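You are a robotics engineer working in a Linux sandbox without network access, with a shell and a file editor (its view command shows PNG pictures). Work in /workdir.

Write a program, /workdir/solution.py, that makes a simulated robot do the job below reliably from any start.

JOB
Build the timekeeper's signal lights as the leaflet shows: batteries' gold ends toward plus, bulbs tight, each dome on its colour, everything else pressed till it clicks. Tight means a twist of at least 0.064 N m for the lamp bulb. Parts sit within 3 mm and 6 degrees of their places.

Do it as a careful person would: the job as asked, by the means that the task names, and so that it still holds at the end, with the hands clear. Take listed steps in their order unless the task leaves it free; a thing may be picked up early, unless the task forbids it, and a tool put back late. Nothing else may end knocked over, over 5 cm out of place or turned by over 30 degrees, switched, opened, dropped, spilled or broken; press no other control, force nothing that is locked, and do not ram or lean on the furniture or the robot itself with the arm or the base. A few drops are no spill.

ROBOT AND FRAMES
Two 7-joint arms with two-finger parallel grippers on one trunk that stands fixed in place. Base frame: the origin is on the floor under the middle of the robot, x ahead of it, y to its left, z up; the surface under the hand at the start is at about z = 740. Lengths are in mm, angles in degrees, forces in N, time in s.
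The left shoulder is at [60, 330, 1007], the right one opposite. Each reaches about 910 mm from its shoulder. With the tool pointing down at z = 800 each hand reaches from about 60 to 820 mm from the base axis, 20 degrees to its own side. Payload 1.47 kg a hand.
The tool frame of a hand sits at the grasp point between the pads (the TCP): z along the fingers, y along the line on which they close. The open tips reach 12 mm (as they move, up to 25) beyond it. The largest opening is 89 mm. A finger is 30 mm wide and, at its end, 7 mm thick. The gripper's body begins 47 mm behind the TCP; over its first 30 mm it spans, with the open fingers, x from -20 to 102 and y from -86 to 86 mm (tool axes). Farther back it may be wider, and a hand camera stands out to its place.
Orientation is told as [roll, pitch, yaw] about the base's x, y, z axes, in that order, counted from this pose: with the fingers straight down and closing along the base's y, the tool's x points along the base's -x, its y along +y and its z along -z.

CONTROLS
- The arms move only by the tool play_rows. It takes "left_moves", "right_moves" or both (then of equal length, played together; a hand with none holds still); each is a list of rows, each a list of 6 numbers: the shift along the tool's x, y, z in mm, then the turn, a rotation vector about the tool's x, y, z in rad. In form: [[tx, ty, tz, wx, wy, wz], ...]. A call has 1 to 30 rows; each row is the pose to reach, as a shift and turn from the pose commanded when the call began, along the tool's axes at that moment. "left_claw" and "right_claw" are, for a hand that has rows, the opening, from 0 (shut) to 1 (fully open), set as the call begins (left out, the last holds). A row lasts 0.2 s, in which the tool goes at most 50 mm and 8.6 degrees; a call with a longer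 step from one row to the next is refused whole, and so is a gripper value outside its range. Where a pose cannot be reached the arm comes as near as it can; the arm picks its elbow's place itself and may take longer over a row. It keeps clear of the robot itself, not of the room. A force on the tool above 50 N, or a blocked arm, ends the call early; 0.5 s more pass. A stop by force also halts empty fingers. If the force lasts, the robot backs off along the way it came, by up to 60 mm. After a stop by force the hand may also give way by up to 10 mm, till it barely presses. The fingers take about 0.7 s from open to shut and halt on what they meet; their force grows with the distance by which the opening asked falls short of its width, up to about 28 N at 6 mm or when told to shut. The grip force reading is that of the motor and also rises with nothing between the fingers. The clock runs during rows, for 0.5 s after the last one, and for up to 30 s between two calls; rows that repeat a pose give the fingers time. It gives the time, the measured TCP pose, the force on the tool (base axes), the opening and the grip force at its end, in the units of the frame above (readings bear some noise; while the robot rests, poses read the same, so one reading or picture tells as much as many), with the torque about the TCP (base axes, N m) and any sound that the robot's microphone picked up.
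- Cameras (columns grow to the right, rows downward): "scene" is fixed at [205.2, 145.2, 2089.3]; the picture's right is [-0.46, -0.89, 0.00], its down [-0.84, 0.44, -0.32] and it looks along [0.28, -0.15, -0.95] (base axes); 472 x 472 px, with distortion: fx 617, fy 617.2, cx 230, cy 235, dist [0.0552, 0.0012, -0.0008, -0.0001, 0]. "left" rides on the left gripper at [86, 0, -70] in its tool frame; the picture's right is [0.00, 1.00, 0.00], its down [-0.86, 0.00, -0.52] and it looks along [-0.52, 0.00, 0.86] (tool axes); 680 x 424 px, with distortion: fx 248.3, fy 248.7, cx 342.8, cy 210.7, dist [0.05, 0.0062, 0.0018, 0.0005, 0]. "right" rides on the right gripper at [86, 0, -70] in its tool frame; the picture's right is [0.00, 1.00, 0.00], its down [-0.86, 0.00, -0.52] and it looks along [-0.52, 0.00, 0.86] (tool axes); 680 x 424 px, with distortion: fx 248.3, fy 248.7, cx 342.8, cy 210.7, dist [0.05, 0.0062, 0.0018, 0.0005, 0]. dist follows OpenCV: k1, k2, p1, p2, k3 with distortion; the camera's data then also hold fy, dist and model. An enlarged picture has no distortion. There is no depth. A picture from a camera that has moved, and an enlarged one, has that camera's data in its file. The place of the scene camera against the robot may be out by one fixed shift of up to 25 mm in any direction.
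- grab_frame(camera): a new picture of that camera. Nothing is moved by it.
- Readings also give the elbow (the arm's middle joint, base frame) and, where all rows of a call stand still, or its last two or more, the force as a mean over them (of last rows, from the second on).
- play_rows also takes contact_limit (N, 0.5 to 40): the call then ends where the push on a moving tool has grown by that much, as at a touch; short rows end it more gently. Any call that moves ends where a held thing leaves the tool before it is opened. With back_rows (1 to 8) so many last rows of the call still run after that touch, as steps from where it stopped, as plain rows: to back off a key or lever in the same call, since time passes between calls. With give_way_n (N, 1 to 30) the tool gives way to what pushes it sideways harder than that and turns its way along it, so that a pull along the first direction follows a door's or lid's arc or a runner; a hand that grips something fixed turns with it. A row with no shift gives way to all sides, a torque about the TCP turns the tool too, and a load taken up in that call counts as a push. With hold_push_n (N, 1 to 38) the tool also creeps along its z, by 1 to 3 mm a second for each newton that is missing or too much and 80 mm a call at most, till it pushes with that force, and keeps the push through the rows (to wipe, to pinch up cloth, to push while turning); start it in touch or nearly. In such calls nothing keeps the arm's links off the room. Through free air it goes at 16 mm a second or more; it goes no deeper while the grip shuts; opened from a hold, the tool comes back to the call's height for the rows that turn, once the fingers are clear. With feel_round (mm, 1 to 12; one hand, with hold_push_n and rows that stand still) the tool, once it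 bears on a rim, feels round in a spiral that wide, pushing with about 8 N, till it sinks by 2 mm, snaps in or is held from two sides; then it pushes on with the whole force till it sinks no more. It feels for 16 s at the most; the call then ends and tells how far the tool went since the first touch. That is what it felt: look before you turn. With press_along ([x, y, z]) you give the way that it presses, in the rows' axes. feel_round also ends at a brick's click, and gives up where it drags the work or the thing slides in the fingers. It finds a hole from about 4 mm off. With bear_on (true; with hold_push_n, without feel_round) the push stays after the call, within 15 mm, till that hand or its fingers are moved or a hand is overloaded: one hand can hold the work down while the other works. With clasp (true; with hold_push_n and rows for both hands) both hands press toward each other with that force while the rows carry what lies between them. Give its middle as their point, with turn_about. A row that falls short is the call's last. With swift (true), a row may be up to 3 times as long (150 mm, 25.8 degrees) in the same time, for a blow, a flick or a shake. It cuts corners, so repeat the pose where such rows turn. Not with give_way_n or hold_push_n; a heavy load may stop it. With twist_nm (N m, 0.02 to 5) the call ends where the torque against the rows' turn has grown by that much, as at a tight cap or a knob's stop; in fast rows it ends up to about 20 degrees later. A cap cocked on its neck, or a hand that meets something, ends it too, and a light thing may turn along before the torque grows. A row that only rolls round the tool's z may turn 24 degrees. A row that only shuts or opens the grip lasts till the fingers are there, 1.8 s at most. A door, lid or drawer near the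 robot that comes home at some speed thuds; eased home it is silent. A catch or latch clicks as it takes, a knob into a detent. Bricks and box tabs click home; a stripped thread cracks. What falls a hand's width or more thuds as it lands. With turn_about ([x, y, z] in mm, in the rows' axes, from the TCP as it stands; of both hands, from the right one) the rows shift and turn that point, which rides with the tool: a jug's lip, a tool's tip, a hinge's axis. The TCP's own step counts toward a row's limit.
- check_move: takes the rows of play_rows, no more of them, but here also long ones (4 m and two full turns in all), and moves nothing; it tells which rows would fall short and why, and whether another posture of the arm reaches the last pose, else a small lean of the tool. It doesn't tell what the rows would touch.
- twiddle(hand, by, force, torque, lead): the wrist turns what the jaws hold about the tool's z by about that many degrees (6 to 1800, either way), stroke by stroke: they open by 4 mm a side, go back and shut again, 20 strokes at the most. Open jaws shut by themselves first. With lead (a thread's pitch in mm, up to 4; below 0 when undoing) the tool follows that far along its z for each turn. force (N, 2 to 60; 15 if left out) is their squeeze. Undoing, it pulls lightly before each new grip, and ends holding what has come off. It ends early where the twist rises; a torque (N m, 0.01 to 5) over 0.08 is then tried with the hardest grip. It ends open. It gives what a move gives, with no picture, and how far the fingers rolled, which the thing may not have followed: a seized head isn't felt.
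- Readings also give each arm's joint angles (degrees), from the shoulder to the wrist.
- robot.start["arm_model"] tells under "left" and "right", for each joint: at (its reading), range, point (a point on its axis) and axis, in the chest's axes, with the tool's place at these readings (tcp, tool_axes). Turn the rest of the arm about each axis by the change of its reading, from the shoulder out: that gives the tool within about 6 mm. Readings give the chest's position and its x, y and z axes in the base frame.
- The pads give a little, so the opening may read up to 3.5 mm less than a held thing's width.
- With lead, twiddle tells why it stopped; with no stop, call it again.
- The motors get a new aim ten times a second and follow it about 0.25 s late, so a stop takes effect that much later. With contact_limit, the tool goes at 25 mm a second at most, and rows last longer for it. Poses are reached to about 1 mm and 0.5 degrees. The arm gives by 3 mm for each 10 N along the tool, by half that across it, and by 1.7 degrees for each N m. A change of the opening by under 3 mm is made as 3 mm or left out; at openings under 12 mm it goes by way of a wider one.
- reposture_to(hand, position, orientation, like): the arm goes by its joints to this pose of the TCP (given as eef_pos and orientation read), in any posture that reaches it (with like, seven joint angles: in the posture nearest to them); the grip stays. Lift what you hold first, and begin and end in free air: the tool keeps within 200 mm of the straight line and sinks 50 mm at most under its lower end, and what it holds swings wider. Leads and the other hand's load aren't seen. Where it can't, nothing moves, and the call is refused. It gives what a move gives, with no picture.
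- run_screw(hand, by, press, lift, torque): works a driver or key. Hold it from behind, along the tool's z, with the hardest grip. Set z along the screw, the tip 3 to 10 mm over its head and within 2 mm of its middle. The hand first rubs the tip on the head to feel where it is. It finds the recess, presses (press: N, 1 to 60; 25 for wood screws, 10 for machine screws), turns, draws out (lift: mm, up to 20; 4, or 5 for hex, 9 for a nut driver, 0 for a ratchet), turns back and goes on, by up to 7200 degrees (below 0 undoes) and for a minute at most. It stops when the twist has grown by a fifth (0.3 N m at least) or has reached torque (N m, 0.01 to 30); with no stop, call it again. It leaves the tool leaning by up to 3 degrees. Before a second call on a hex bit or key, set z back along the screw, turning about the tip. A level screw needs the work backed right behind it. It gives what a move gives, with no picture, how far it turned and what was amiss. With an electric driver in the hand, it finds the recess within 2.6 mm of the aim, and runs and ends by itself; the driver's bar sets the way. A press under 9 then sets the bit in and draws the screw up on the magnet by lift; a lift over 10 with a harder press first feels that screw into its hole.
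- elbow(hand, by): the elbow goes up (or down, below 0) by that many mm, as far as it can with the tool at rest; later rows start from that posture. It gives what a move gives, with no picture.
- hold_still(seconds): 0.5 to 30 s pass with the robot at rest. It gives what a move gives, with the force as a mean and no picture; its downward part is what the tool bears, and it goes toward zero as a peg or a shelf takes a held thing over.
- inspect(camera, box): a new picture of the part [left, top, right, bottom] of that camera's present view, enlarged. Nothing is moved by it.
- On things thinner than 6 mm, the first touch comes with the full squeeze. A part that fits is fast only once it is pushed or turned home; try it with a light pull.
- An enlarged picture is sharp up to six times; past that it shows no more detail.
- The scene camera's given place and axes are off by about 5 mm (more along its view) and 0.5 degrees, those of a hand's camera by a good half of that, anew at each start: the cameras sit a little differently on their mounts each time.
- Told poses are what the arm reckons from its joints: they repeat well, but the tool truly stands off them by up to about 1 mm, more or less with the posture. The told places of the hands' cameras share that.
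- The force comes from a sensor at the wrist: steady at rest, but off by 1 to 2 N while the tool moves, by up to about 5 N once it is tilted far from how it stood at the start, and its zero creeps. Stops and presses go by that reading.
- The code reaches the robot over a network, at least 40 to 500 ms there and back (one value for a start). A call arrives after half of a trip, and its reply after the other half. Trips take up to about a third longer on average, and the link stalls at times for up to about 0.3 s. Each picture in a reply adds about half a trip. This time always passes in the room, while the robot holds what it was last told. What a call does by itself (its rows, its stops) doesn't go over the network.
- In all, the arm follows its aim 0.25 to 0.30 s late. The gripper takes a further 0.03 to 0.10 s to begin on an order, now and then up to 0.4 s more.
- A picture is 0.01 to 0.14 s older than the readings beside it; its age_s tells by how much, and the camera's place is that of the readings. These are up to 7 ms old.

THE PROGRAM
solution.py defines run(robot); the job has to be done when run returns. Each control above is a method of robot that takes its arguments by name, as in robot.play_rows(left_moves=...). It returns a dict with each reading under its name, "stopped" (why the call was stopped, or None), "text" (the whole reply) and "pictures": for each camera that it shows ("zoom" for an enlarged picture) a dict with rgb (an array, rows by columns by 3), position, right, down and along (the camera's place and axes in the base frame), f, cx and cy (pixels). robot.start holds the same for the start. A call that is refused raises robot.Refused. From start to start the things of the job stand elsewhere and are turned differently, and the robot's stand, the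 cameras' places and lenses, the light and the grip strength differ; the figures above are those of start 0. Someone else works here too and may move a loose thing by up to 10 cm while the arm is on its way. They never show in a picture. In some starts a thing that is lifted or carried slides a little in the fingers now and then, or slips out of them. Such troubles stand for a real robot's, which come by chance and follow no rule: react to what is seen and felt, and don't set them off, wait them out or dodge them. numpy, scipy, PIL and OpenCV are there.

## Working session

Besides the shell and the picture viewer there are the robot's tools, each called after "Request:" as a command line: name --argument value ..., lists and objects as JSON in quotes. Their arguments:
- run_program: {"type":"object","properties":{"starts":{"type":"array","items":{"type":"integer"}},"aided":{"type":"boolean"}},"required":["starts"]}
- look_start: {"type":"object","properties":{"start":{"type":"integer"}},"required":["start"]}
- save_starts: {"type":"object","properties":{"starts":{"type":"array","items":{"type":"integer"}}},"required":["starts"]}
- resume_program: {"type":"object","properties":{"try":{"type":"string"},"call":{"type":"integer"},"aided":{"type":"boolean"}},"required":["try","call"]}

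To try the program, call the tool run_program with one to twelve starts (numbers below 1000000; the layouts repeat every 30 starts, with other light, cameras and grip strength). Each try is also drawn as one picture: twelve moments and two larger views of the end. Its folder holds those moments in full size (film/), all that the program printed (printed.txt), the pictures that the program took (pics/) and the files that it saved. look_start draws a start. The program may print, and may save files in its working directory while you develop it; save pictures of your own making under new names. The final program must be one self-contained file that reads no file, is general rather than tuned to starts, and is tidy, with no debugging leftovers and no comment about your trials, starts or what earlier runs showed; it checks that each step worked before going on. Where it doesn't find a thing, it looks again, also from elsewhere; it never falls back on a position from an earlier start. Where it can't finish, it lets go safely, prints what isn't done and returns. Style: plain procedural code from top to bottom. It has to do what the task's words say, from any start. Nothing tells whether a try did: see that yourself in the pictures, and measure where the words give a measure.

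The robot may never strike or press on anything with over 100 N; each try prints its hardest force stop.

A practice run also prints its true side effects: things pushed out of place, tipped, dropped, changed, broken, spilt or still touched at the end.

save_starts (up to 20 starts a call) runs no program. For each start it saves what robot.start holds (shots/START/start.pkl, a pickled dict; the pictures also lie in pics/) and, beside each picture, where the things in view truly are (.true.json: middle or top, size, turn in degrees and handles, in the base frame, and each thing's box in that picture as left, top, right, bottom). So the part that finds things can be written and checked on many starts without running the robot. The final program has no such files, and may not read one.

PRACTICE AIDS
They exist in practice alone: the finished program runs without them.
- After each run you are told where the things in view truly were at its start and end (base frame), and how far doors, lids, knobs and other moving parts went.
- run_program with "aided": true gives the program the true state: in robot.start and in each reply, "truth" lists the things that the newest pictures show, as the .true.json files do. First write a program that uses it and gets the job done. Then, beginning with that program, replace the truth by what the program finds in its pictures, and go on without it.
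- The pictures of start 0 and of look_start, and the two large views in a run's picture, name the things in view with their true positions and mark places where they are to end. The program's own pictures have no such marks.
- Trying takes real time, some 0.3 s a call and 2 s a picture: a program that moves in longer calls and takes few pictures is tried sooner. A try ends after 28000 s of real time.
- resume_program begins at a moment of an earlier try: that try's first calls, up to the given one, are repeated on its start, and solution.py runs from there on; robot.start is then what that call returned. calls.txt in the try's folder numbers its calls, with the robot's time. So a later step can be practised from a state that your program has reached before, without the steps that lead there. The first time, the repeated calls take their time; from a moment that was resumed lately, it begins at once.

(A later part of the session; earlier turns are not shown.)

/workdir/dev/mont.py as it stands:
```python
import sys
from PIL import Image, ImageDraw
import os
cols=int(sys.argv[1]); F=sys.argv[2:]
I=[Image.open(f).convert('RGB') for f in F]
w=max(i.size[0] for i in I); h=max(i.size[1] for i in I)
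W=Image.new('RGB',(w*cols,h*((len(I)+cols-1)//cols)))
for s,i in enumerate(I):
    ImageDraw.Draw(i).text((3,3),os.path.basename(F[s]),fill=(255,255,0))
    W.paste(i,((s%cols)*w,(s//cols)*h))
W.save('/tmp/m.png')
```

View /tmp/m.png

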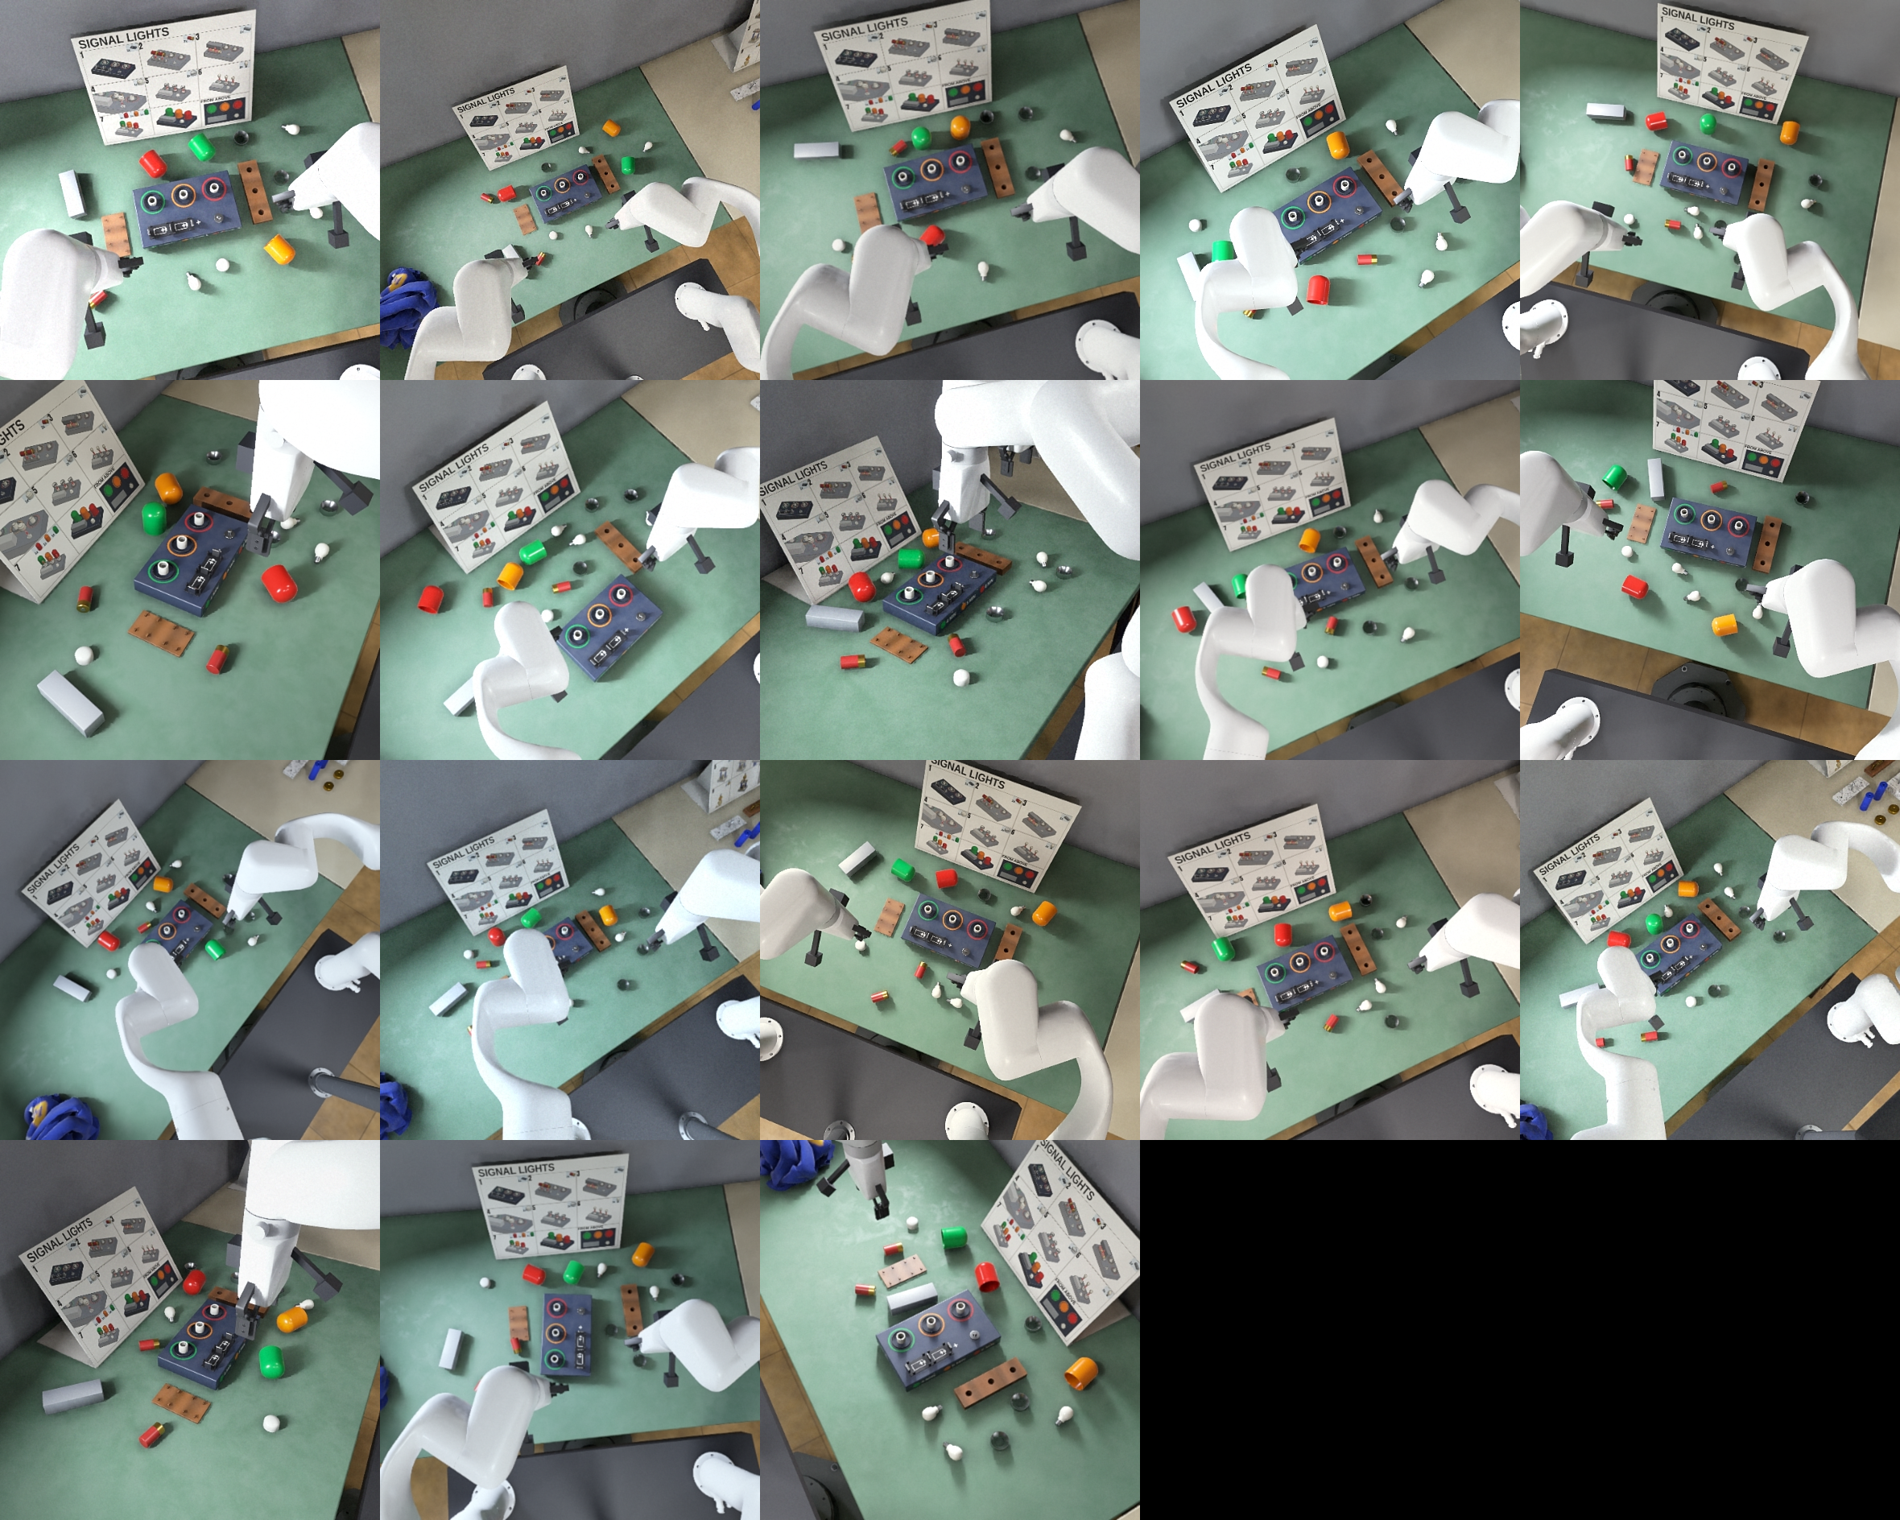

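View /tmp/m2.png

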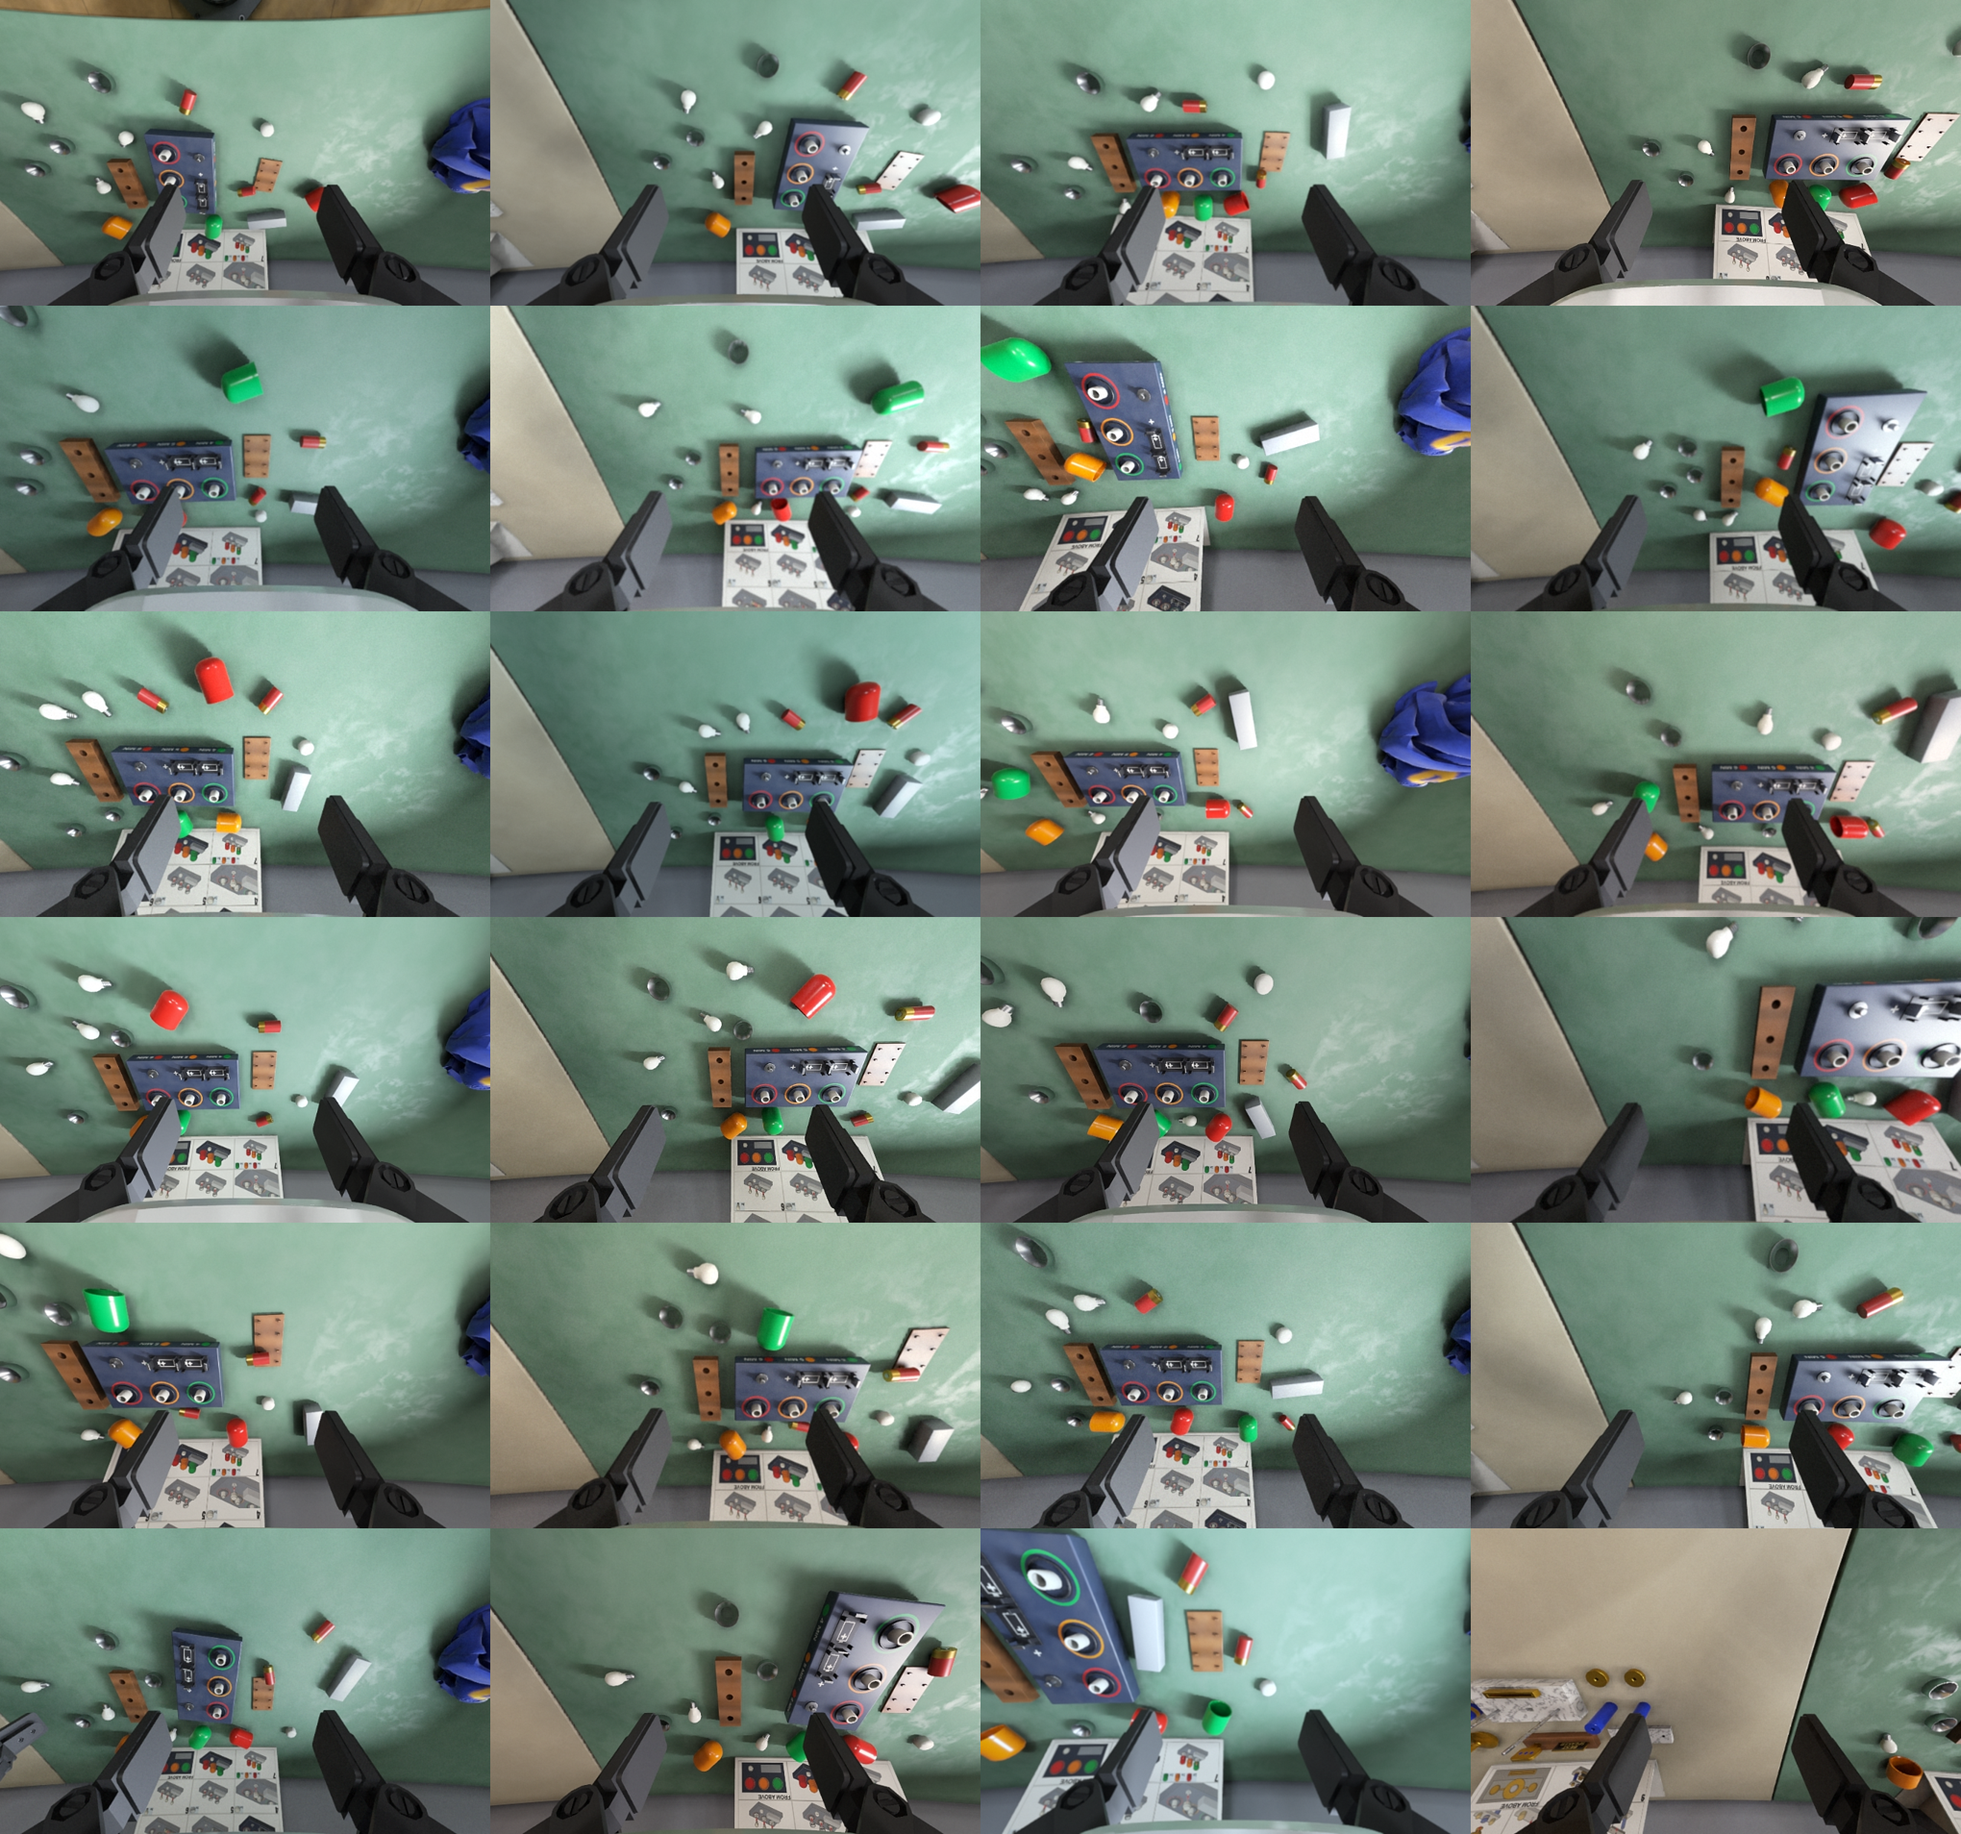

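```bash
cd /workdir; cat > dev/kin0.py <<'E'
import pickle, numpy as np
from scipy.spatial.transform import Rotation as Rot
np.set_printoptions(precision=2,suppress=True,linewidth=150)
def zero_model(m):
    P=np.array(m['point'],float); A=np.array(m['axis'],float); A/=np.linalg.norm(A,axis=1)[:,None]
    tcp=np.array(m['tcp'],float); T=np.array(m['tool_axes'],float).T
    for j in range(7):
        R=Rot.from_rotvec(A[j]*np.radians(-m['at'][j])).as_matrix()
        P[j+1:]=(P[j+1:]-P[j])@R.T+P[j]; A[j+1:]=A[j+1:]@R.T
        tcp=R@(tcp-P[j])+P[j]; T=R@T
    return P,A,tcp,T
for s in [0,1,29]:
    st=pickle.load(open(f'shots/{s}/start.pkl','rb'))
    for h in ['left','right']:
        P,A,tcp,T=zero_model(st['arm_model'][h])
        print(s,h,st['arm_model'][h]['at'],st['arm_model'][h]['range']); print(np.c_[P,A]); print(tcp); print(T)
for s in range(30):
    st=pickle.load(open(f'shots/{s}/start.pkl','rb'))
    p=st['pictures']
    print(s,st['left_orientation'],st['right_orientation'],st['left_joint angles'],st['right_joint angles'],[(p[c]['rgb'].shape[:2],p[c]['f']) for c in p], st['left_opening'])
E
python3 dev/kin0.py
```

```text
0 left [47.56, -9.34, -18.83, 117.38, -3.1, 71.49, -150.1] [[-175.0, 175.0], [-116.0, 118.0], [-175.0, 175.0], [-3.0, 181.0], [-175.0, 175.0], [-95.0, 178.0], [-175.0, 175.0]]
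[[ 60.   330.     0.     0.     0.    -1.  ]
 [ 60.   330.     0.     0.     1.     0.  ]
 [ 59.98 330.   292.99   0.    -0.    -1.  ]
 [112.52 329.95 293.02   0.     1.    -0.  ]
 [ 35.08 330.03 635.55  -0.    -0.    -1.  ]
 [ 35.08 330.03 635.55   0.     1.    -0.  ]
 [-40.9  330.08 732.46   0.    -0.    -1.  ]]
[-40.95 330.14 882.26]
[[-1. -0. -0.]
 [ 0. -1.  0.]
 [-0.  0.  1.]]
0 right [80.54, -30.38, -48.18, 123.38, -22.55, 78.91, -138.89] [[-175.0, 175.0], [-116.0, 118.0], [-175.0, 175.0], [-3.0, 181.0], [-175.0, 175.0], [-95.0, 178.0], [-175.0, 175.0]]
[[  60.   -330.      0.      0.      0.      1.  ]
 [  60.   -330.      0.     -0.      1.      0.  ]
 [  59.99 -330.05  293.04    0.      0.      1.  ]
 [ 112.46 -329.99  293.02   -0.      1.      0.  ]
 [  35.07 -330.01  635.55    0.     -0.      1.  ]
 [  35.07 -330.01  635.55    0.      1.      0.  ]
 [ -40.89 -330.03  732.49    0.     -0.      1.  ]]
[ -40.82 -330.05  882.29]
[[-1. -0.  0.]
 [ 0. -1. -0.]
 [ 0. -0.  1.]]
1 left [61.21, -24.14, -22.71, 120.33, -9.18, 82.22, -138.5] [[-175.0, 175.0], [-116.0, 118.0], [-175.0, 175.0], [-3.0, 181.0], [-175.0, 175.0], [-95.0, 178.0], [-175.0, 175.0]]
[[ 60.   330.     0.     0.     0.    -1.  ]
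 [ 60.   330.     0.     0.     1.     0.  ]
 [ 60.03 330.   293.01   0.     0.    -1.  ]
 [112.5  329.95 293.01  -0.     1.     0.  ]
 [ 35.01 329.94 635.5    0.     0.    -1.  ]
 [ 35.01 329.94 635.5   -0.     1.     0.  ]
 [-40.99 329.93 732.52   0.     0.    -1.  ]]
[-40.94 329.91 882.32]
[[-1.  0. -0.]
 [-0. -1. -0.]
 [-0. -0.  1.]]
1 right [77.05, -37.15, -44.57, 123.82, -25.21, 84.97, -138.74] [[-175.0, 175.0], [-116.0, 118.0], [-175.0, 175.0], [-3.0, 181.0], [-175.0, 175.0], [-95.0, 178.0], [-175.0, 175.0]]
[[  60.   -330.      0.      0.      0.      1.  ]
 [  60.   -330.      0.     -0.      1.      0.  ]
 [  60.   -329.94  292.95    0.      0.      1.  ]
 [ 112.52 -329.94  292.95    0.      1.     -0.  ]
 [  34.97 -329.98  635.4    -0.      0.      1.  ]
 [  34.97 -329.98  635.4     0.      1.     -0.  ]
 [ -41.06 -329.93  732.41   -0.      0.      1.  ]]
[ -41.02 -329.93  882.21]
[[-1. -0. -0.]
 [ 0. -1.  0.]
 [-0.  0.  1.]]
29 left [111.53, -49.95, -82.21, 101.63, -49.35, 88.46, -144.52] [[-175.0, 175.0], [-116.0, 118.0], [-175.0, 175.0], [-3.0, 181.0], [-175.0, 175.0], [-95.0, 178.0], [-175.0, 175.0]]
[[ 60.   330.     0.     0.     0.    -1.  ]
 [ 60.   330.     0.    -0.     1.     0.  ]
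 [ 60.   330.03 292.95   0.    -0.    -1.  ]
 [112.48 330.01 293.02  -0.     1.     0.  ]
 [ 34.96 330.07 635.51   0.    -0.    -1.  ]
 [ 34.96 330.07 635.51  -0.     1.     0.  ]
 [-41.03 329.99 732.51   0.     0.    -1.  ]]
[-41.03 329.97 882.31]
[[-1.  0. -0.]
 [-0. -1. -0.]
 [-0. -0.  1.]]
29 right [-37.53, 7.76, -3.42, 101.86, 0.5, 70.39, 138.91] [[-175.0, 175.0], [-116.0, 118.0], [-175.0, 175.0], [-3.0, 181.0], [-175.0, 175.0], [-95.0, 178.0], [-175.0, 175.0]]
[[  60.   -330.      0.      0.      0.      1.  ]
 [  60.   -330.      0.     -0.      1.      0.  ]
 [  60.02 -329.99  292.99   -0.      0.      1.  ]
 [ 112.54 -329.96  292.96   -0.      1.      0.  ]
 [  35.03 -330.03  635.43   -0.     -0.      1.  ]
 [  35.03 -330.03  635.43    0.      1.      0.  ]
 [ -40.94 -330.01  732.43    0.     -0.      1.  ]]
[ -40.96 -330.03  882.13]
[[-1. -0.  0.]
 [ 0. -1. -0.]
 [ 0. -0.  1.]]
0 [-0.1, 0.0, -0.1] [0.0, 0.1, 0.0] [47.6, -9.3, -18.8, 117.4, -3.1, 71.5, -150.1] [80.5, -30.4, -48.2, 123.4, -22.6, 78.9, -138.9] [((472, 472), 617.0), ((424, 680), 248.3), ((424, 680), 248.3)] 88.7
1 [0.0, 0.0, -0.1] [0.0, -0.1, 0.0] [61.2, -24.1, -22.7, 120.3, -9.2, 82.2, -138.5] [77.0, -37.2, -44.6, 123.8, -25.2, 85.0, -138.7] [((472, 472), 466.4), ((424, 680), 248.3), ((424, 680), 248.3)] 88.8
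2 [0.0, 0.0, 0.0] [-0.2, 0.0, 0.1] [74.3, -37.0, -42.5, 123.2, -24.0, 86.2, -140.2] [36.4, -6.9, -6.8, 111.1, -1.0, 75.9, -150.3] [((472, 472), 428.6), ((424, 680), 248.3), ((424, 680), 248.3)] 88.9
3 [0.0, 0.0, 0.0] [0.0, 0.0, 0.0] [78.3, -23.2, -60.0, 120.9, -21.0, 72.3, -153.0] [59.6, -24.9, -21.6, 119.7, -9.0, 83.8, -139.2] [((472, 472), 455.9), ((424, 680), 248.3), ((424, 680), 248.3)] 88.8
4 [0.0, 0.0, 0.0] [0.0, 0.0, -0.1] [39.8, -14.7, -14.2, 118.5, -3.7, 75.8, -153.0] [58.7, -26.7, -21.3, 120.6, -9.4, 84.5, -139.5] [((472, 472), 366.0), ((424, 680), 248.3), ((424, 680), 248.3)] 88.8
5 [0.0, 0.0, 0.1] [0.0, 0.0, -0.1] [38.1, -21.0, -16.2, 126.1, -6.0, 74.2, -155.2] [58.6, -23.1, -20.4, 116.1, -7.9, 85.8, -139.5] [((472, 472), 596.8), ((424, 680), 248.3), ((424, 680), 248.3)] 88.7
6 [0.0, 0.0, -0.1] [0.0, 0.0, 0.0] [34.2, -14.1, -23.5, 123.7, -6.0, 69.3, -166.6] [37.3, -11.6, 1.5, 111.3, 0.3, 80.3, -141.3] [((472, 472), 485.9), ((424, 680), 248.3), ((424, 680), 248.3)] 88.7
7 [0.0, 0.0, 0.0] [0.0, 0.0, -0.1] [61.5, -26.9, -23.4, 121.4, -10.5, 83.7, -138.5] [77.3, -37.2, -45.4, 125.5, -25.7, 83.3, -138.3] [((472, 472), 445.4), ((424, 680), 248.3), ((424, 680), 248.3)] 88.8
8 [0.1, 0.1, -0.2] [0.0, 0.0, 0.0] [-85.4, -24.3, 65.3, 107.1, 22.0, 84.1, 155.2] [26.4, -4.2, 4.2, 112.1, 0.3, 72.0, -149.5] [((472, 472), 346.0), ((424, 680), 248.3), ((424, 680), 248.3)] 88.8
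9 [0.0, 0.0, 0.0] [-0.3, -0.1, -0.1] [37.5, -22.5, -15.9, 124.2, -6.1, 77.6, -155.9] [83.0, -19.9, -50.1, 118.8, -16.0, 74.9, -141.0] [((472, 472), 610.0), ((424, 680), 248.3), ((424, 680), 248.3)] 88.7
10 [0.0, 0.0, 0.0] [0.0, -0.1, 0.0] [37.9, -21.4, -15.7, 123.5, -5.8, 77.3, -155.5] [49.0, -17.4, -11.3, 116.6, -3.4, 80.4, -141.2] [((472, 472), 520.1), ((424, 680), 248.3), ((424, 680), 248.3)] 88.9
11 [0.0, 0.1, 0.0] [0.0, 0.0, -0.1] [51.9, -22.5, -42.1, 119.8, -15.2, 77.8, -164.6] [43.1, -13.7, -4.7, 115.4, -1.1, 78.3, -141.2] [((472, 472), 512.0), ((424, 680), 248.3), ((424, 680), 248.3)] 88.7
12 [0.0, 0.0, 0.0] [0.1, 0.0, -0.1] [39.5, -15.3, -14.1, 116.9, -3.7, 78.0, -153.3] [73.6, -13.4, -57.5, 118.0, -12.0, 69.7, -158.9] [((472, 472), 467.8), ((424, 680), 248.3), ((424, 680), 248.3)] 88.9
13 [0.0, 0.0, -0.1] [0.0, -0.1, 0.0] [38.7, -17.4, -14.2, 116.2, -4.3, 80.7, -154.3] [81.6, -27.4, -50.0, 124.4, -21.4, 75.0, -139.3] [((472, 472), 320.2), ((424, 680), 248.3), ((424, 680), 248.3)] 88.8
14 [0.0, 0.0, 0.0] [0.0, -0.1, -0.1] [42.2, -14.3, -4.2, 114.1, -1.1, 80.1, -141.7] [79.0, -33.5, -45.1, 119.4, -23.1, 85.9, -139.1] [((472, 472), 491.4), ((424, 680), 248.3), ((424, 680), 248.3)] 88.7
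15 [0.0, 0.0, 0.0] [0.0, 0.0, -0.2] [40.3, -12.3, -13.4, 115.2, -2.9, 76.7, -152.1] [79.7, -33.8, -47.1, 123.7, -24.3, 81.6, -138.2] [((472, 472), 637.0), ((424, 680), 248.3), ((424, 680), 248.3)] 88.8
16 [0.0, 0.0, 0.0] [0.0, 0.0, 0.0] [61.2, -24.2, -22.8, 120.7, -9.2, 81.9, -138.5] [82.8, -23.0, -51.0, 123.2, -18.6, 72.6, -140.1] [((472, 472), 418.1), ((424, 680), 248.3), ((424, 680), 248.3)] 88.8
17 [0.0, 0.0, 0.0] [0.0, -0.1, -0.1] [42.2, -14.2, -4.2, 114.0, -1.1, 80.1, -141.7] [78.5, -34.6, -45.3, 121.7, -24.0, 84.7, -138.8] [((472, 472), 602.0), ((424, 680), 248.3), ((424, 680), 248.3)] 88.9
18 [0.1, -0.1, -0.2] [0.0, -0.1, 0.0] [39.1, -18.0, -15.2, 122.4, -4.9, 75.0, -154.2] [81.9, -29.3, -47.5, 117.9, -21.3, 83.3, -139.1] [((472, 472), 637.0), ((424, 680), 248.3), ((424, 680), 248.3)] 88.8
19 [0.0, 0.0, 0.0] [0.0, 0.0, 0.0] [39.5, -14.5, -14.1, 121.1, -3.7, 73.1, -153.1] [-66.6, 29.2, 89.8, 106.6, -30.2, 75.5, -148.4] [((472, 472), 637.0), ((424, 680), 248.3), ((424, 680), 248.3)] 88.8
20 [0.0, 0.0, 0.0] [0.0, 0.0, 0.0] [60.0, -32.5, -32.6, 118.9, -16.8, 89.4, -148.1] [31.1, -5.6, -1.1, 108.6, -0.1, 76.9, -150.0] [((472, 472), 565.6), ((424, 680), 248.3), ((424, 680), 248.3)] 88.7
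21 [0.0, -0.1, 0.0] [0.0, 0.0, 0.0] [97.4, -31.5, -83.5, 104.7, -31.7, 80.8, -159.3] [15.8, 2.8, 14.5, 99.5, -0.7, 77.7, -149.6] [((472, 472), 442.0), ((424, 680), 248.3), ((424, 680), 248.3)] 88.8
22 [0.1, 0.1, 0.0] [0.0, 0.0, 0.0] [41.0, -7.8, -11.8, 113.5, -1.7, 74.3, -150.2] [81.0, -29.2, -49.6, 125.6, -22.6, 75.5, -138.8] [((472, 472), 387.3), ((424, 680), 248.3), ((424, 680), 248.3)] 88.9
23 [-0.1, 0.0, -0.1] [-0.2, 0.0, 0.1] [38.9, -18.1, -14.9, 120.2, -4.6, 77.3, -154.3] [59.0, -26.8, -21.5, 121.1, -9.7, 84.2, -139.5] [((472, 472), 363.2), ((424, 680), 248.3), ((424, 680), 248.3)] 88.7
24 [0.0, 0.0, -0.1] [-0.1, 0.0, 0.0] [39.8, -11.9, -13.3, 121.6, -2.9, 70.0, -152.3] [79.5, -32.2, -44.4, 115.3, -22.0, 89.0, -139.7] [((472, 472), 422.9), ((424, 680), 248.3), ((424, 680), 248.3)] 88.8
25 [0.0, 0.0, -0.1] [0.1, 0.0, -0.1] [39.4, -15.1, -13.8, 115.3, -3.6, 79.4, -153.3] [90.0, -46.9, -57.1, 125.4, -37.9, 85.9, -133.3] [((472, 472), 409.5), ((424, 680), 248.3), ((424, 680), 248.3)] 88.9
26 [0.0, 0.0, 0.0] [0.0, 0.1, 0.1] [40.0, -11.9, -13.3, 119.1, -2.9, 72.6, -152.1] [74.6, -42.7, -41.3, 123.1, -26.6, 91.5, -139.1] [((472, 472), 539.5), ((424, 680), 248.3), ((424, 680), 248.3)] 88.8
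27 [0.0, 0.0, 0.1] [0.0, 0.0, 0.0] [38.2, -21.1, -16.2, 126.1, -6.0, 74.4, -155.2] [-61.4, 34.9, 89.7, 104.2, -35.7, 78.2, -143.4] [((472, 472), 488.5), ((424, 680), 248.3), ((424, 680), 248.3)] 88.7
28 [0.0, 0.0, -0.1] [0.0, -0.1, 0.0] [52.8, -28.8, -17.4, 120.5, -8.3, 87.2, -142.3] [66.6, -12.4, -37.1, 122.0, -8.1, 68.0, -146.9] [((472, 472), 412.5), ((424, 680), 248.3), ((424, 680), 248.3)] 88.8
29 [0.0, 0.1, 0.0] [0.0, 0.0, 0.0] [111.5, -50.0, -82.2, 101.6, -49.3, 88.5, -144.5] [-37.5, 7.8, -3.4, 101.9, 0.5, 70.4, 138.9] [((472, 472), 637.0), ((424, 680), 248.3), ((424, 680), 248.3)] 88.8
```

```bash
cd /workdir; cat > dev/base.py <<'E'
import math, time, pickle
import numpy as np
import cv2
from scipy.spatial.transform import Rotation as Rot
DOWN = np.diag([-1.0, 1.0, -1.0])
EZ=np.array([0,0,1.0])
def rpy(r,p,y): return Rot.from_euler('xyz',[r,p,y],degrees=True).as_matrix()@DOWN
def rotm(axis,deg): return Rot.from_rotvec(np.array(axis,float)*math.radians(deg)).as_matrix()
S={}; CMD={}; ARM={}; G={}
def note(r):
    for k,v in r.items():
        if k.startswith(('left_','right_')) or k in('clock','truth'): S[k]=v
    return r
def pose(h):
    return np.array(S[h+'_eef_pos'],float), rpy(*S[h+'_orientation'])
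def init(robot):
    G['robot']=robot
    note(robot.start)
    st=pickle.load(open('/workdir/shots/0/start.pkl','rb')) if 'arm_model' not in robot.start else robot.start
    for h in('left','right'):
        CMD[h]=pose(h)
        m=st['arm_model'][h]
        P=np.array(m['point'],float); A=np.array(m['axis'],float); A/=np.linalg.norm(A,axis=1)[:,None]
        tcp=np.array(m['tcp'],float); T=np.array(m['tool_axes'],float).T
        for j in range(7):
            R=rotm(A[j],-m['at'][j])
            P[j+1:]=(P[j+1:]-P[j])@R.T+P[j]; A[j+1:]=A[j+1:]@R.T
            tcp=R@(tcp-P[j])+P[j]; T=R@T
        c=np.array(st['chest position'])
        ARM[h]=dict(P=P+c,A=A,tcp=tcp+c,T=T,lim=np.array(m['range']))
def fk(h,q):
    m=ARM[h]; Rs=Rot.from_rotvec(m['A']*np.radians(q)[:,None]).as_matrix()
    R=np.eye(3); t=np.zeros(3); P=np.zeros((7,3)); A=np.zeros((7,3))
    for j in range(7):
        P[j]=R@m['P'][j]+t; A[j]=R@m['A'][j]
        R=R@Rs[j]; t=P[j]-R@m['P'][j]
    return R@m['tcp']+t,R@m['T'],P,A
def ik(h,p,R,q,iters=60):
    q=np.array(q,float); lim=ARM[h]['lim']; lo=lim[:,0]+4; hi=lim[:,1]-4; lo[3]=26
    mid=np.array([0,20,0,90,0,60,0.]); w=np.array([.3,.3,1,0,1,.3,.3])
    for i in range(iters):
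        t,T,P,A=fk(h,q)
        e=np.r_[(p-t)/300,Rot.from_matrix(R@T.T).as_rotvec()]
        J=np.r_[np.cross(A,t-P).T/300,A.T]
        Ji=J.T@np.linalg.inv(J@J.T+1e-3*np.eye(6))
        dq=Ji@e
        if i<iters-12: dq+=(np.eye(7)-Ji@J)@(np.radians(mid-q)*w)*0.3
        dq*=min(1,0.4/max(1e-9,np.abs(dq).max()))
        q=np.clip(q+np.degrees(dq),lo,hi)
    return q,np.linalg.norm(e)*300
def solve(h,p,R):
    best=None
    for q7 in(-120,0,120):
        sh=ARM[h]['P'][0]; a=math.degrees(math.atan2(p[1]-sh[1],p[0]-sh[0]))*ARM[h]['A'][0][2]
        q,e=ik(h,np.array(p,float),R,[a,20,0,90,0,60,q7])
        c=e*100+np.abs(q[[2,4]]).sum()+abs(q[6])*0.3
        if best is None or c<best[0]: best=(c,q,e)
    return best[1],best[2]
def show(tag,h,r,t):
    extra=[l for l in r['text'].split('\n') if not l.startswith(('left_','right_','chest','clock')) and 'joints allow' not in l]
    print(tag,h,'->',S[h+'_eef_pos'],S[h+'_orientation'],'F',S[h+'_ft_force'],S[h+'_ft_torque'],'op',S[h+'_opening'],S[h+'_finger_force'],'q',np.round(S[h+'_joint angles']),r['stopped'],extra,'t',S['clock'],round(time.time()-t,1))
def go(h,p,R,claw=None,step=45,turn=8,hold=0,**kw):
    p0,R0=CMD[h]; p=np.array(p,float)
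    d=R0.T@(p-p0); w=Rot.from_matrix(R0.T@R).as_rotvec()
    n=max(1,math.ceil(np.linalg.norm(d)/step),math.ceil(np.degrees(np.linalg.norm(w))/turn))
    rows=[list(map(float,np.r_[d,w]*(i+1)/n)) for i in range(n)]
    rows+= [rows[-1]]*hold
    a={h+'_moves':rows[:30]}
    if claw is not None: a[h+'_claw']=claw
    t=time.time()
    r=note(G['robot'].play_rows(**a,**kw))
    CMD[h]=(p,R)
    if r['stopped'] or 'out of reach' in r['text']: CMD[h]=pose(h)
    show('go %s'%np.round(p,1),h,r,t)
    return r
def repo(h,p,R):
    q,e=solve(h,p,R); t=time.time()
    o=Rot.from_matrix(R@DOWN).as_euler('xyz',degrees=True)
    print('ik',np.round(q),round(e,2))
    try:
        r=note(G['robot'].reposture_to(hand=h,position=list(map(float,p)),orientation=list(map(float,o)),like=list(map(float,q))))
    except G['robot'].Refused as x:
        print('refused',x); return None
    CMD[h]=(np.array(p,float),R)
    show('repo %s'%np.round(p,1),h,r,t)
    return r
def thing(name,i=0):
    return [t for t in S['truth'] if t['name']==name][i]
def project(c,X):
    d=np.array(X,float)-c['position']
    x=d@c['right']/(d@c['along']); y=d@c['down']/(d@c['along'])
    if 'dist' in c:
        k1,k2,p1,p2,k3=c['dist']; r2=x*x+y*y; g=1+k1*r2+k2*r2*r2
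        x,y=x*g+2*p1*x*y+p2*(r2+2*x*x),y*g+p1*(r2+2*y*y)+2*p2*x*y
    return np.stack([c['f']*x+c['cx'],c.get('fy',c['f'])*y+c['cy']],-1)
def campose(h):
    p,R=pose(h)
    return dict(position=p+R@[86,0,-70],right=R@[0,1,0],down=R@[-.856,0,-.516],along=R@[-.516,0,.856],f=248.3,cx=342.8,cy=210.7,dist=[.05,.0062,0,0,0])
def zoom(h,X,rad):
    c=campose(h); u=project(c,X); s=c['f']*rad/((np.array(X)-c['position'])@c['along'])
    b=[int(max(0,u[0]-s*1.6)),int(max(0,u[1]-s)),int(min(680,u[0]+s*1.6)),int(min(424,u[1]+s))]
    return G['robot'].inspect(camera=h,box=b)['pictures']['zoom']
def grab(h): return G['robot'].grab_frame(camera=h)['pictures'][h]
def tilted(yaw,tilt):
    # camera side toward heading yaw, raised by tilt
    return rotm(EZ,yaw)@rotm([0,1,0],-tilt)@rpy(0,0,180)
E
cat dev/base.py > solution.py; cat >> solution.py <<'E'
def run(robot):
    init(robot)
    repo('right',[450,-150,1000],tilted(90,0))
    go('right',[450,-150,1000],tilted(90,0),hold=3)
    # left camera views the right gripper
    repo('left',[450,150,1000],tilted(-90,80))
    go('left',[450,150,1000],tilted(-90,80),hold=3)
    grab('left')
    go('right',[450,-150,1000],tilted(45,0),hold=3)
    grab('left')
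    go('right',[450,-150,1000],tilted(0,0),hold=3)
    grab('left'); zoom('left',[450,-150,1100],150); zoom('left',[450,-150,1020],50)
    go('right',[450,-150,1000],tilted(-90,0),hold=3)
    grab('left'); zoom('left',[450,-150,1100],150); zoom('left',[450,-150,1020],50)
    go('right',[450,-150,1000],tilted(-90,0),hold=3,claw=0.3)
    zoom('left',[450,-150,1020],50); grab('right')
    go('right',[450,-150,1000],tilted(-90,0),hold=3,claw=0.0)
    zoom('left',[450,-150,1020],50); grab('right')
    go('right',[450,-150,1000],tilted(-180,0),hold=3)
    zoom('left',[450,-150,1100],150); zoom('left',[450,-150,1020],50)
E
```

```text
(no output)
```

Request:
run_program --starts '[0]' --aided true

```text
start 0: the program ran to its end; ended at 25 s after 24 calls; force stops 0; side effects: none; picture: runs/005_start0/film.png
truly, at the start (base frame, mm): signal case middle [583.0, -53.0, 769.0], turned -91.0 degrees; lamp reflector middle [682.0, -356.0, 748.0], turned 145.0 degrees; lamp reflector middle [415.0, -102.0, 748.0], turned 172.0 degrees; lamp reflector middle [744.0, -224.0, 748.0], turned 76.0 degrees; thick battery middle [440.0, -11.0, 753.0], turned 57.0 degrees; thick battery middle [358.0, 111.0, 753.0], turned -111.0 degrees; battery cover middle [731.0, 246.0, 756.0], turned -51.0 degrees; lamp bulb middle [418.0, -362.0, 752.0], turned -90.0 degrees; lamp bulb middle [539.0, -407.0, 752.0], turned 72.0 degrees; lamp bulb middle [590.0, -332.0, 752.0], turned -179.0 degrees; green dome middle [730.0, -93.0, 767.0], turned -145.0 degrees; amber dome middle [327.0, -171.0, 767.0], turned -44.0 degrees; red dome middle [585.0, 344.0, 767.0], turned 18.0 degrees; button cap middle [461.0, 251.0, 750.0], turned 151.0 degrees; battery rest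 middle [548.0, 128.0, 745.0], turned -90.0 degrees; bulb holder middle [583.0, -257.0, 750.0], turned -90.0 degrees
truly, at the end (base frame, mm): signal case middle [583.0, -53.0, 769.0], turned -91.0 degrees; lamp reflector middle [682.0, -356.0, 748.0], turned 145.0 degrees; lamp reflector middle [415.0, -102.0, 748.0], turned 172.0 degrees; lamp reflector middle [744.0, -224.0, 748.0], turned 76.0 degrees; thick battery middle [440.0, -11.0, 753.0], turned 57.0 degrees; thick battery middle [358.0, 111.0, 753.0], turned -111.0 degrees; battery cover middle [731.0, 246.0, 756.0], turned -51.0 degrees; lamp bulb middle [418.0, -362.0, 752.0], turned -90.0 degrees; lamp bulb middle [539.0, -407.0, 752.0], turned 72.0 degrees; lamp bulb middle [590.0, -332.0, 752.0], turned -179.0 degrees; green dome middle [730.0, -93.0, 767.0], turned -145.0 degrees; amber dome middle [327.0, -171.0, 767.0], turned -44.0 degrees; red dome middle [585.0, 344.0, 767.0], turned 18.0 degrees; button cap middle [461.0, 251.0, 750.0], turned 151.0 degrees; battery rest middle [548.0, 128.0, 745.0], turned -90.0 degrees; bulb holder middle [583.0, -257.0, 750.0], turned -90.0 degrees
ik [ 21.  -9.   4. 121.   1.  68. -66.] 0.0
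repo [ 450 -150 1000] right -> [449.8, -149.4, 999.5] [0.1, 0.1, -90.0] F [-0.2, 0.1, 0.3] [-0.02, -0.02, 0.0] op 88.7 0.0 q [ 21.  -9.   3. 121.   1.  68. -66.] None [] t 2.3 1.3
go [ 450. -150. 1000.] right -> [449.8, -149.5, 999.8] [0.2, 0.1, -89.9] F [-0.2, 0.0, 0.1] [0.0, -0.03, 0.01] op 88.7 0.0 q [ 21.  -9.   3. 121.   1.  68. -66.] None [] t 3.7 0.8
ik [  -7.    1.   -2.  137.   77.   89. -138.] 0.0
repo [ 450  150 1000] left -> [450.4, 150.2, 999.7] [-1.0, 80.0, 89.3] F [-0.6, -0.2, 0.7] [0.1, 0.0, 0.07] op 88.7 0.1 q [   8.    0.  -17.  137.   77.   88. -138.] None [] t 6.1 1.4
go [ 450.  150. 1000.] left -> [450.1, 149.8, 999.5] [-1.1, 80.0, 89.1] F [-0.6, -0.4, 0.8] [0.13, -0.01, 0.07] op 88.7 0.1 q [   8.    0.  -17.  137.   77.   88. -138.] None [] t 7.5 1.0
go [ 450. -150. 1000.] right -> [449.8, -149.6, 999.7] [0.2, 0.1, -134.8] F [0.0, 0.2, 0.3] [-0.03, 0.0, 0.0] op 88.7 0.0 q [ 18.  -9.   6. 121.   1.  68. -21.] None [] t 10.1 1.3
go [ 450. -150. 1000.] right -> [450.0, -149.9, 999.7] [0.2, 0.1, -180.0] F [0.2, -0.4, 0.1] [0.06, 0.03, 0.0] op 88.7 0.1 q [ 15.  -9.  10. 121.   1.  68.  24.] None [] t 12.7 1.3
go [ 450. -150. 1000.] right -> [450.2, -150.1, 1000.1] [-0.1, 0.0, 90.0] F [0.0, 0.0, 0.1] [-0.01, 0.01, 0.0] op 88.7 0.0 q [  8.  -9.  16. 121.   3.  68. 113.] None [] t 16.6 1.9
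go [ 450. -150. 1000.] right -> [450.2, -150.1, 1000.1] [-0.2, 0.0, 90.1] F [-0.3, 0.0, 0.2] [-0.01, -0.04, 0.0] op 26.9 0.1 q [  8.  -9.  16. 121.   3.  68. 112.] None [] t 18.8 1.0
go [ 450. -150. 1000.] right -> [450.2, -150.1, 1000.2] [-0.2, 0.0, 90.1] F [0.0, 0.0, 0.0] [-0.01, 0.0, 0.0] op 0.0 22.9 q [  8.  -9.  16. 121.   3.  68. 112.] None [] t 20.7 0.9
go [ 450. -150. 1000.] right -> [450.1, -150.2, 999.7] [0.0, 0.1, -0.1] F [0.1, -0.1, 0.1] [0.0, 0.01, -0.01] op 0.0 23.1 q [-62. -38.  69. 119.  36.  79. 175.] None [] t 24.7 2.6
```

```bash
cd /workdir; python3 dev/mont.py 3 $(ls runs/005_start0/pics/*.png | grep -v 000_)
```

```text
(no output)
```

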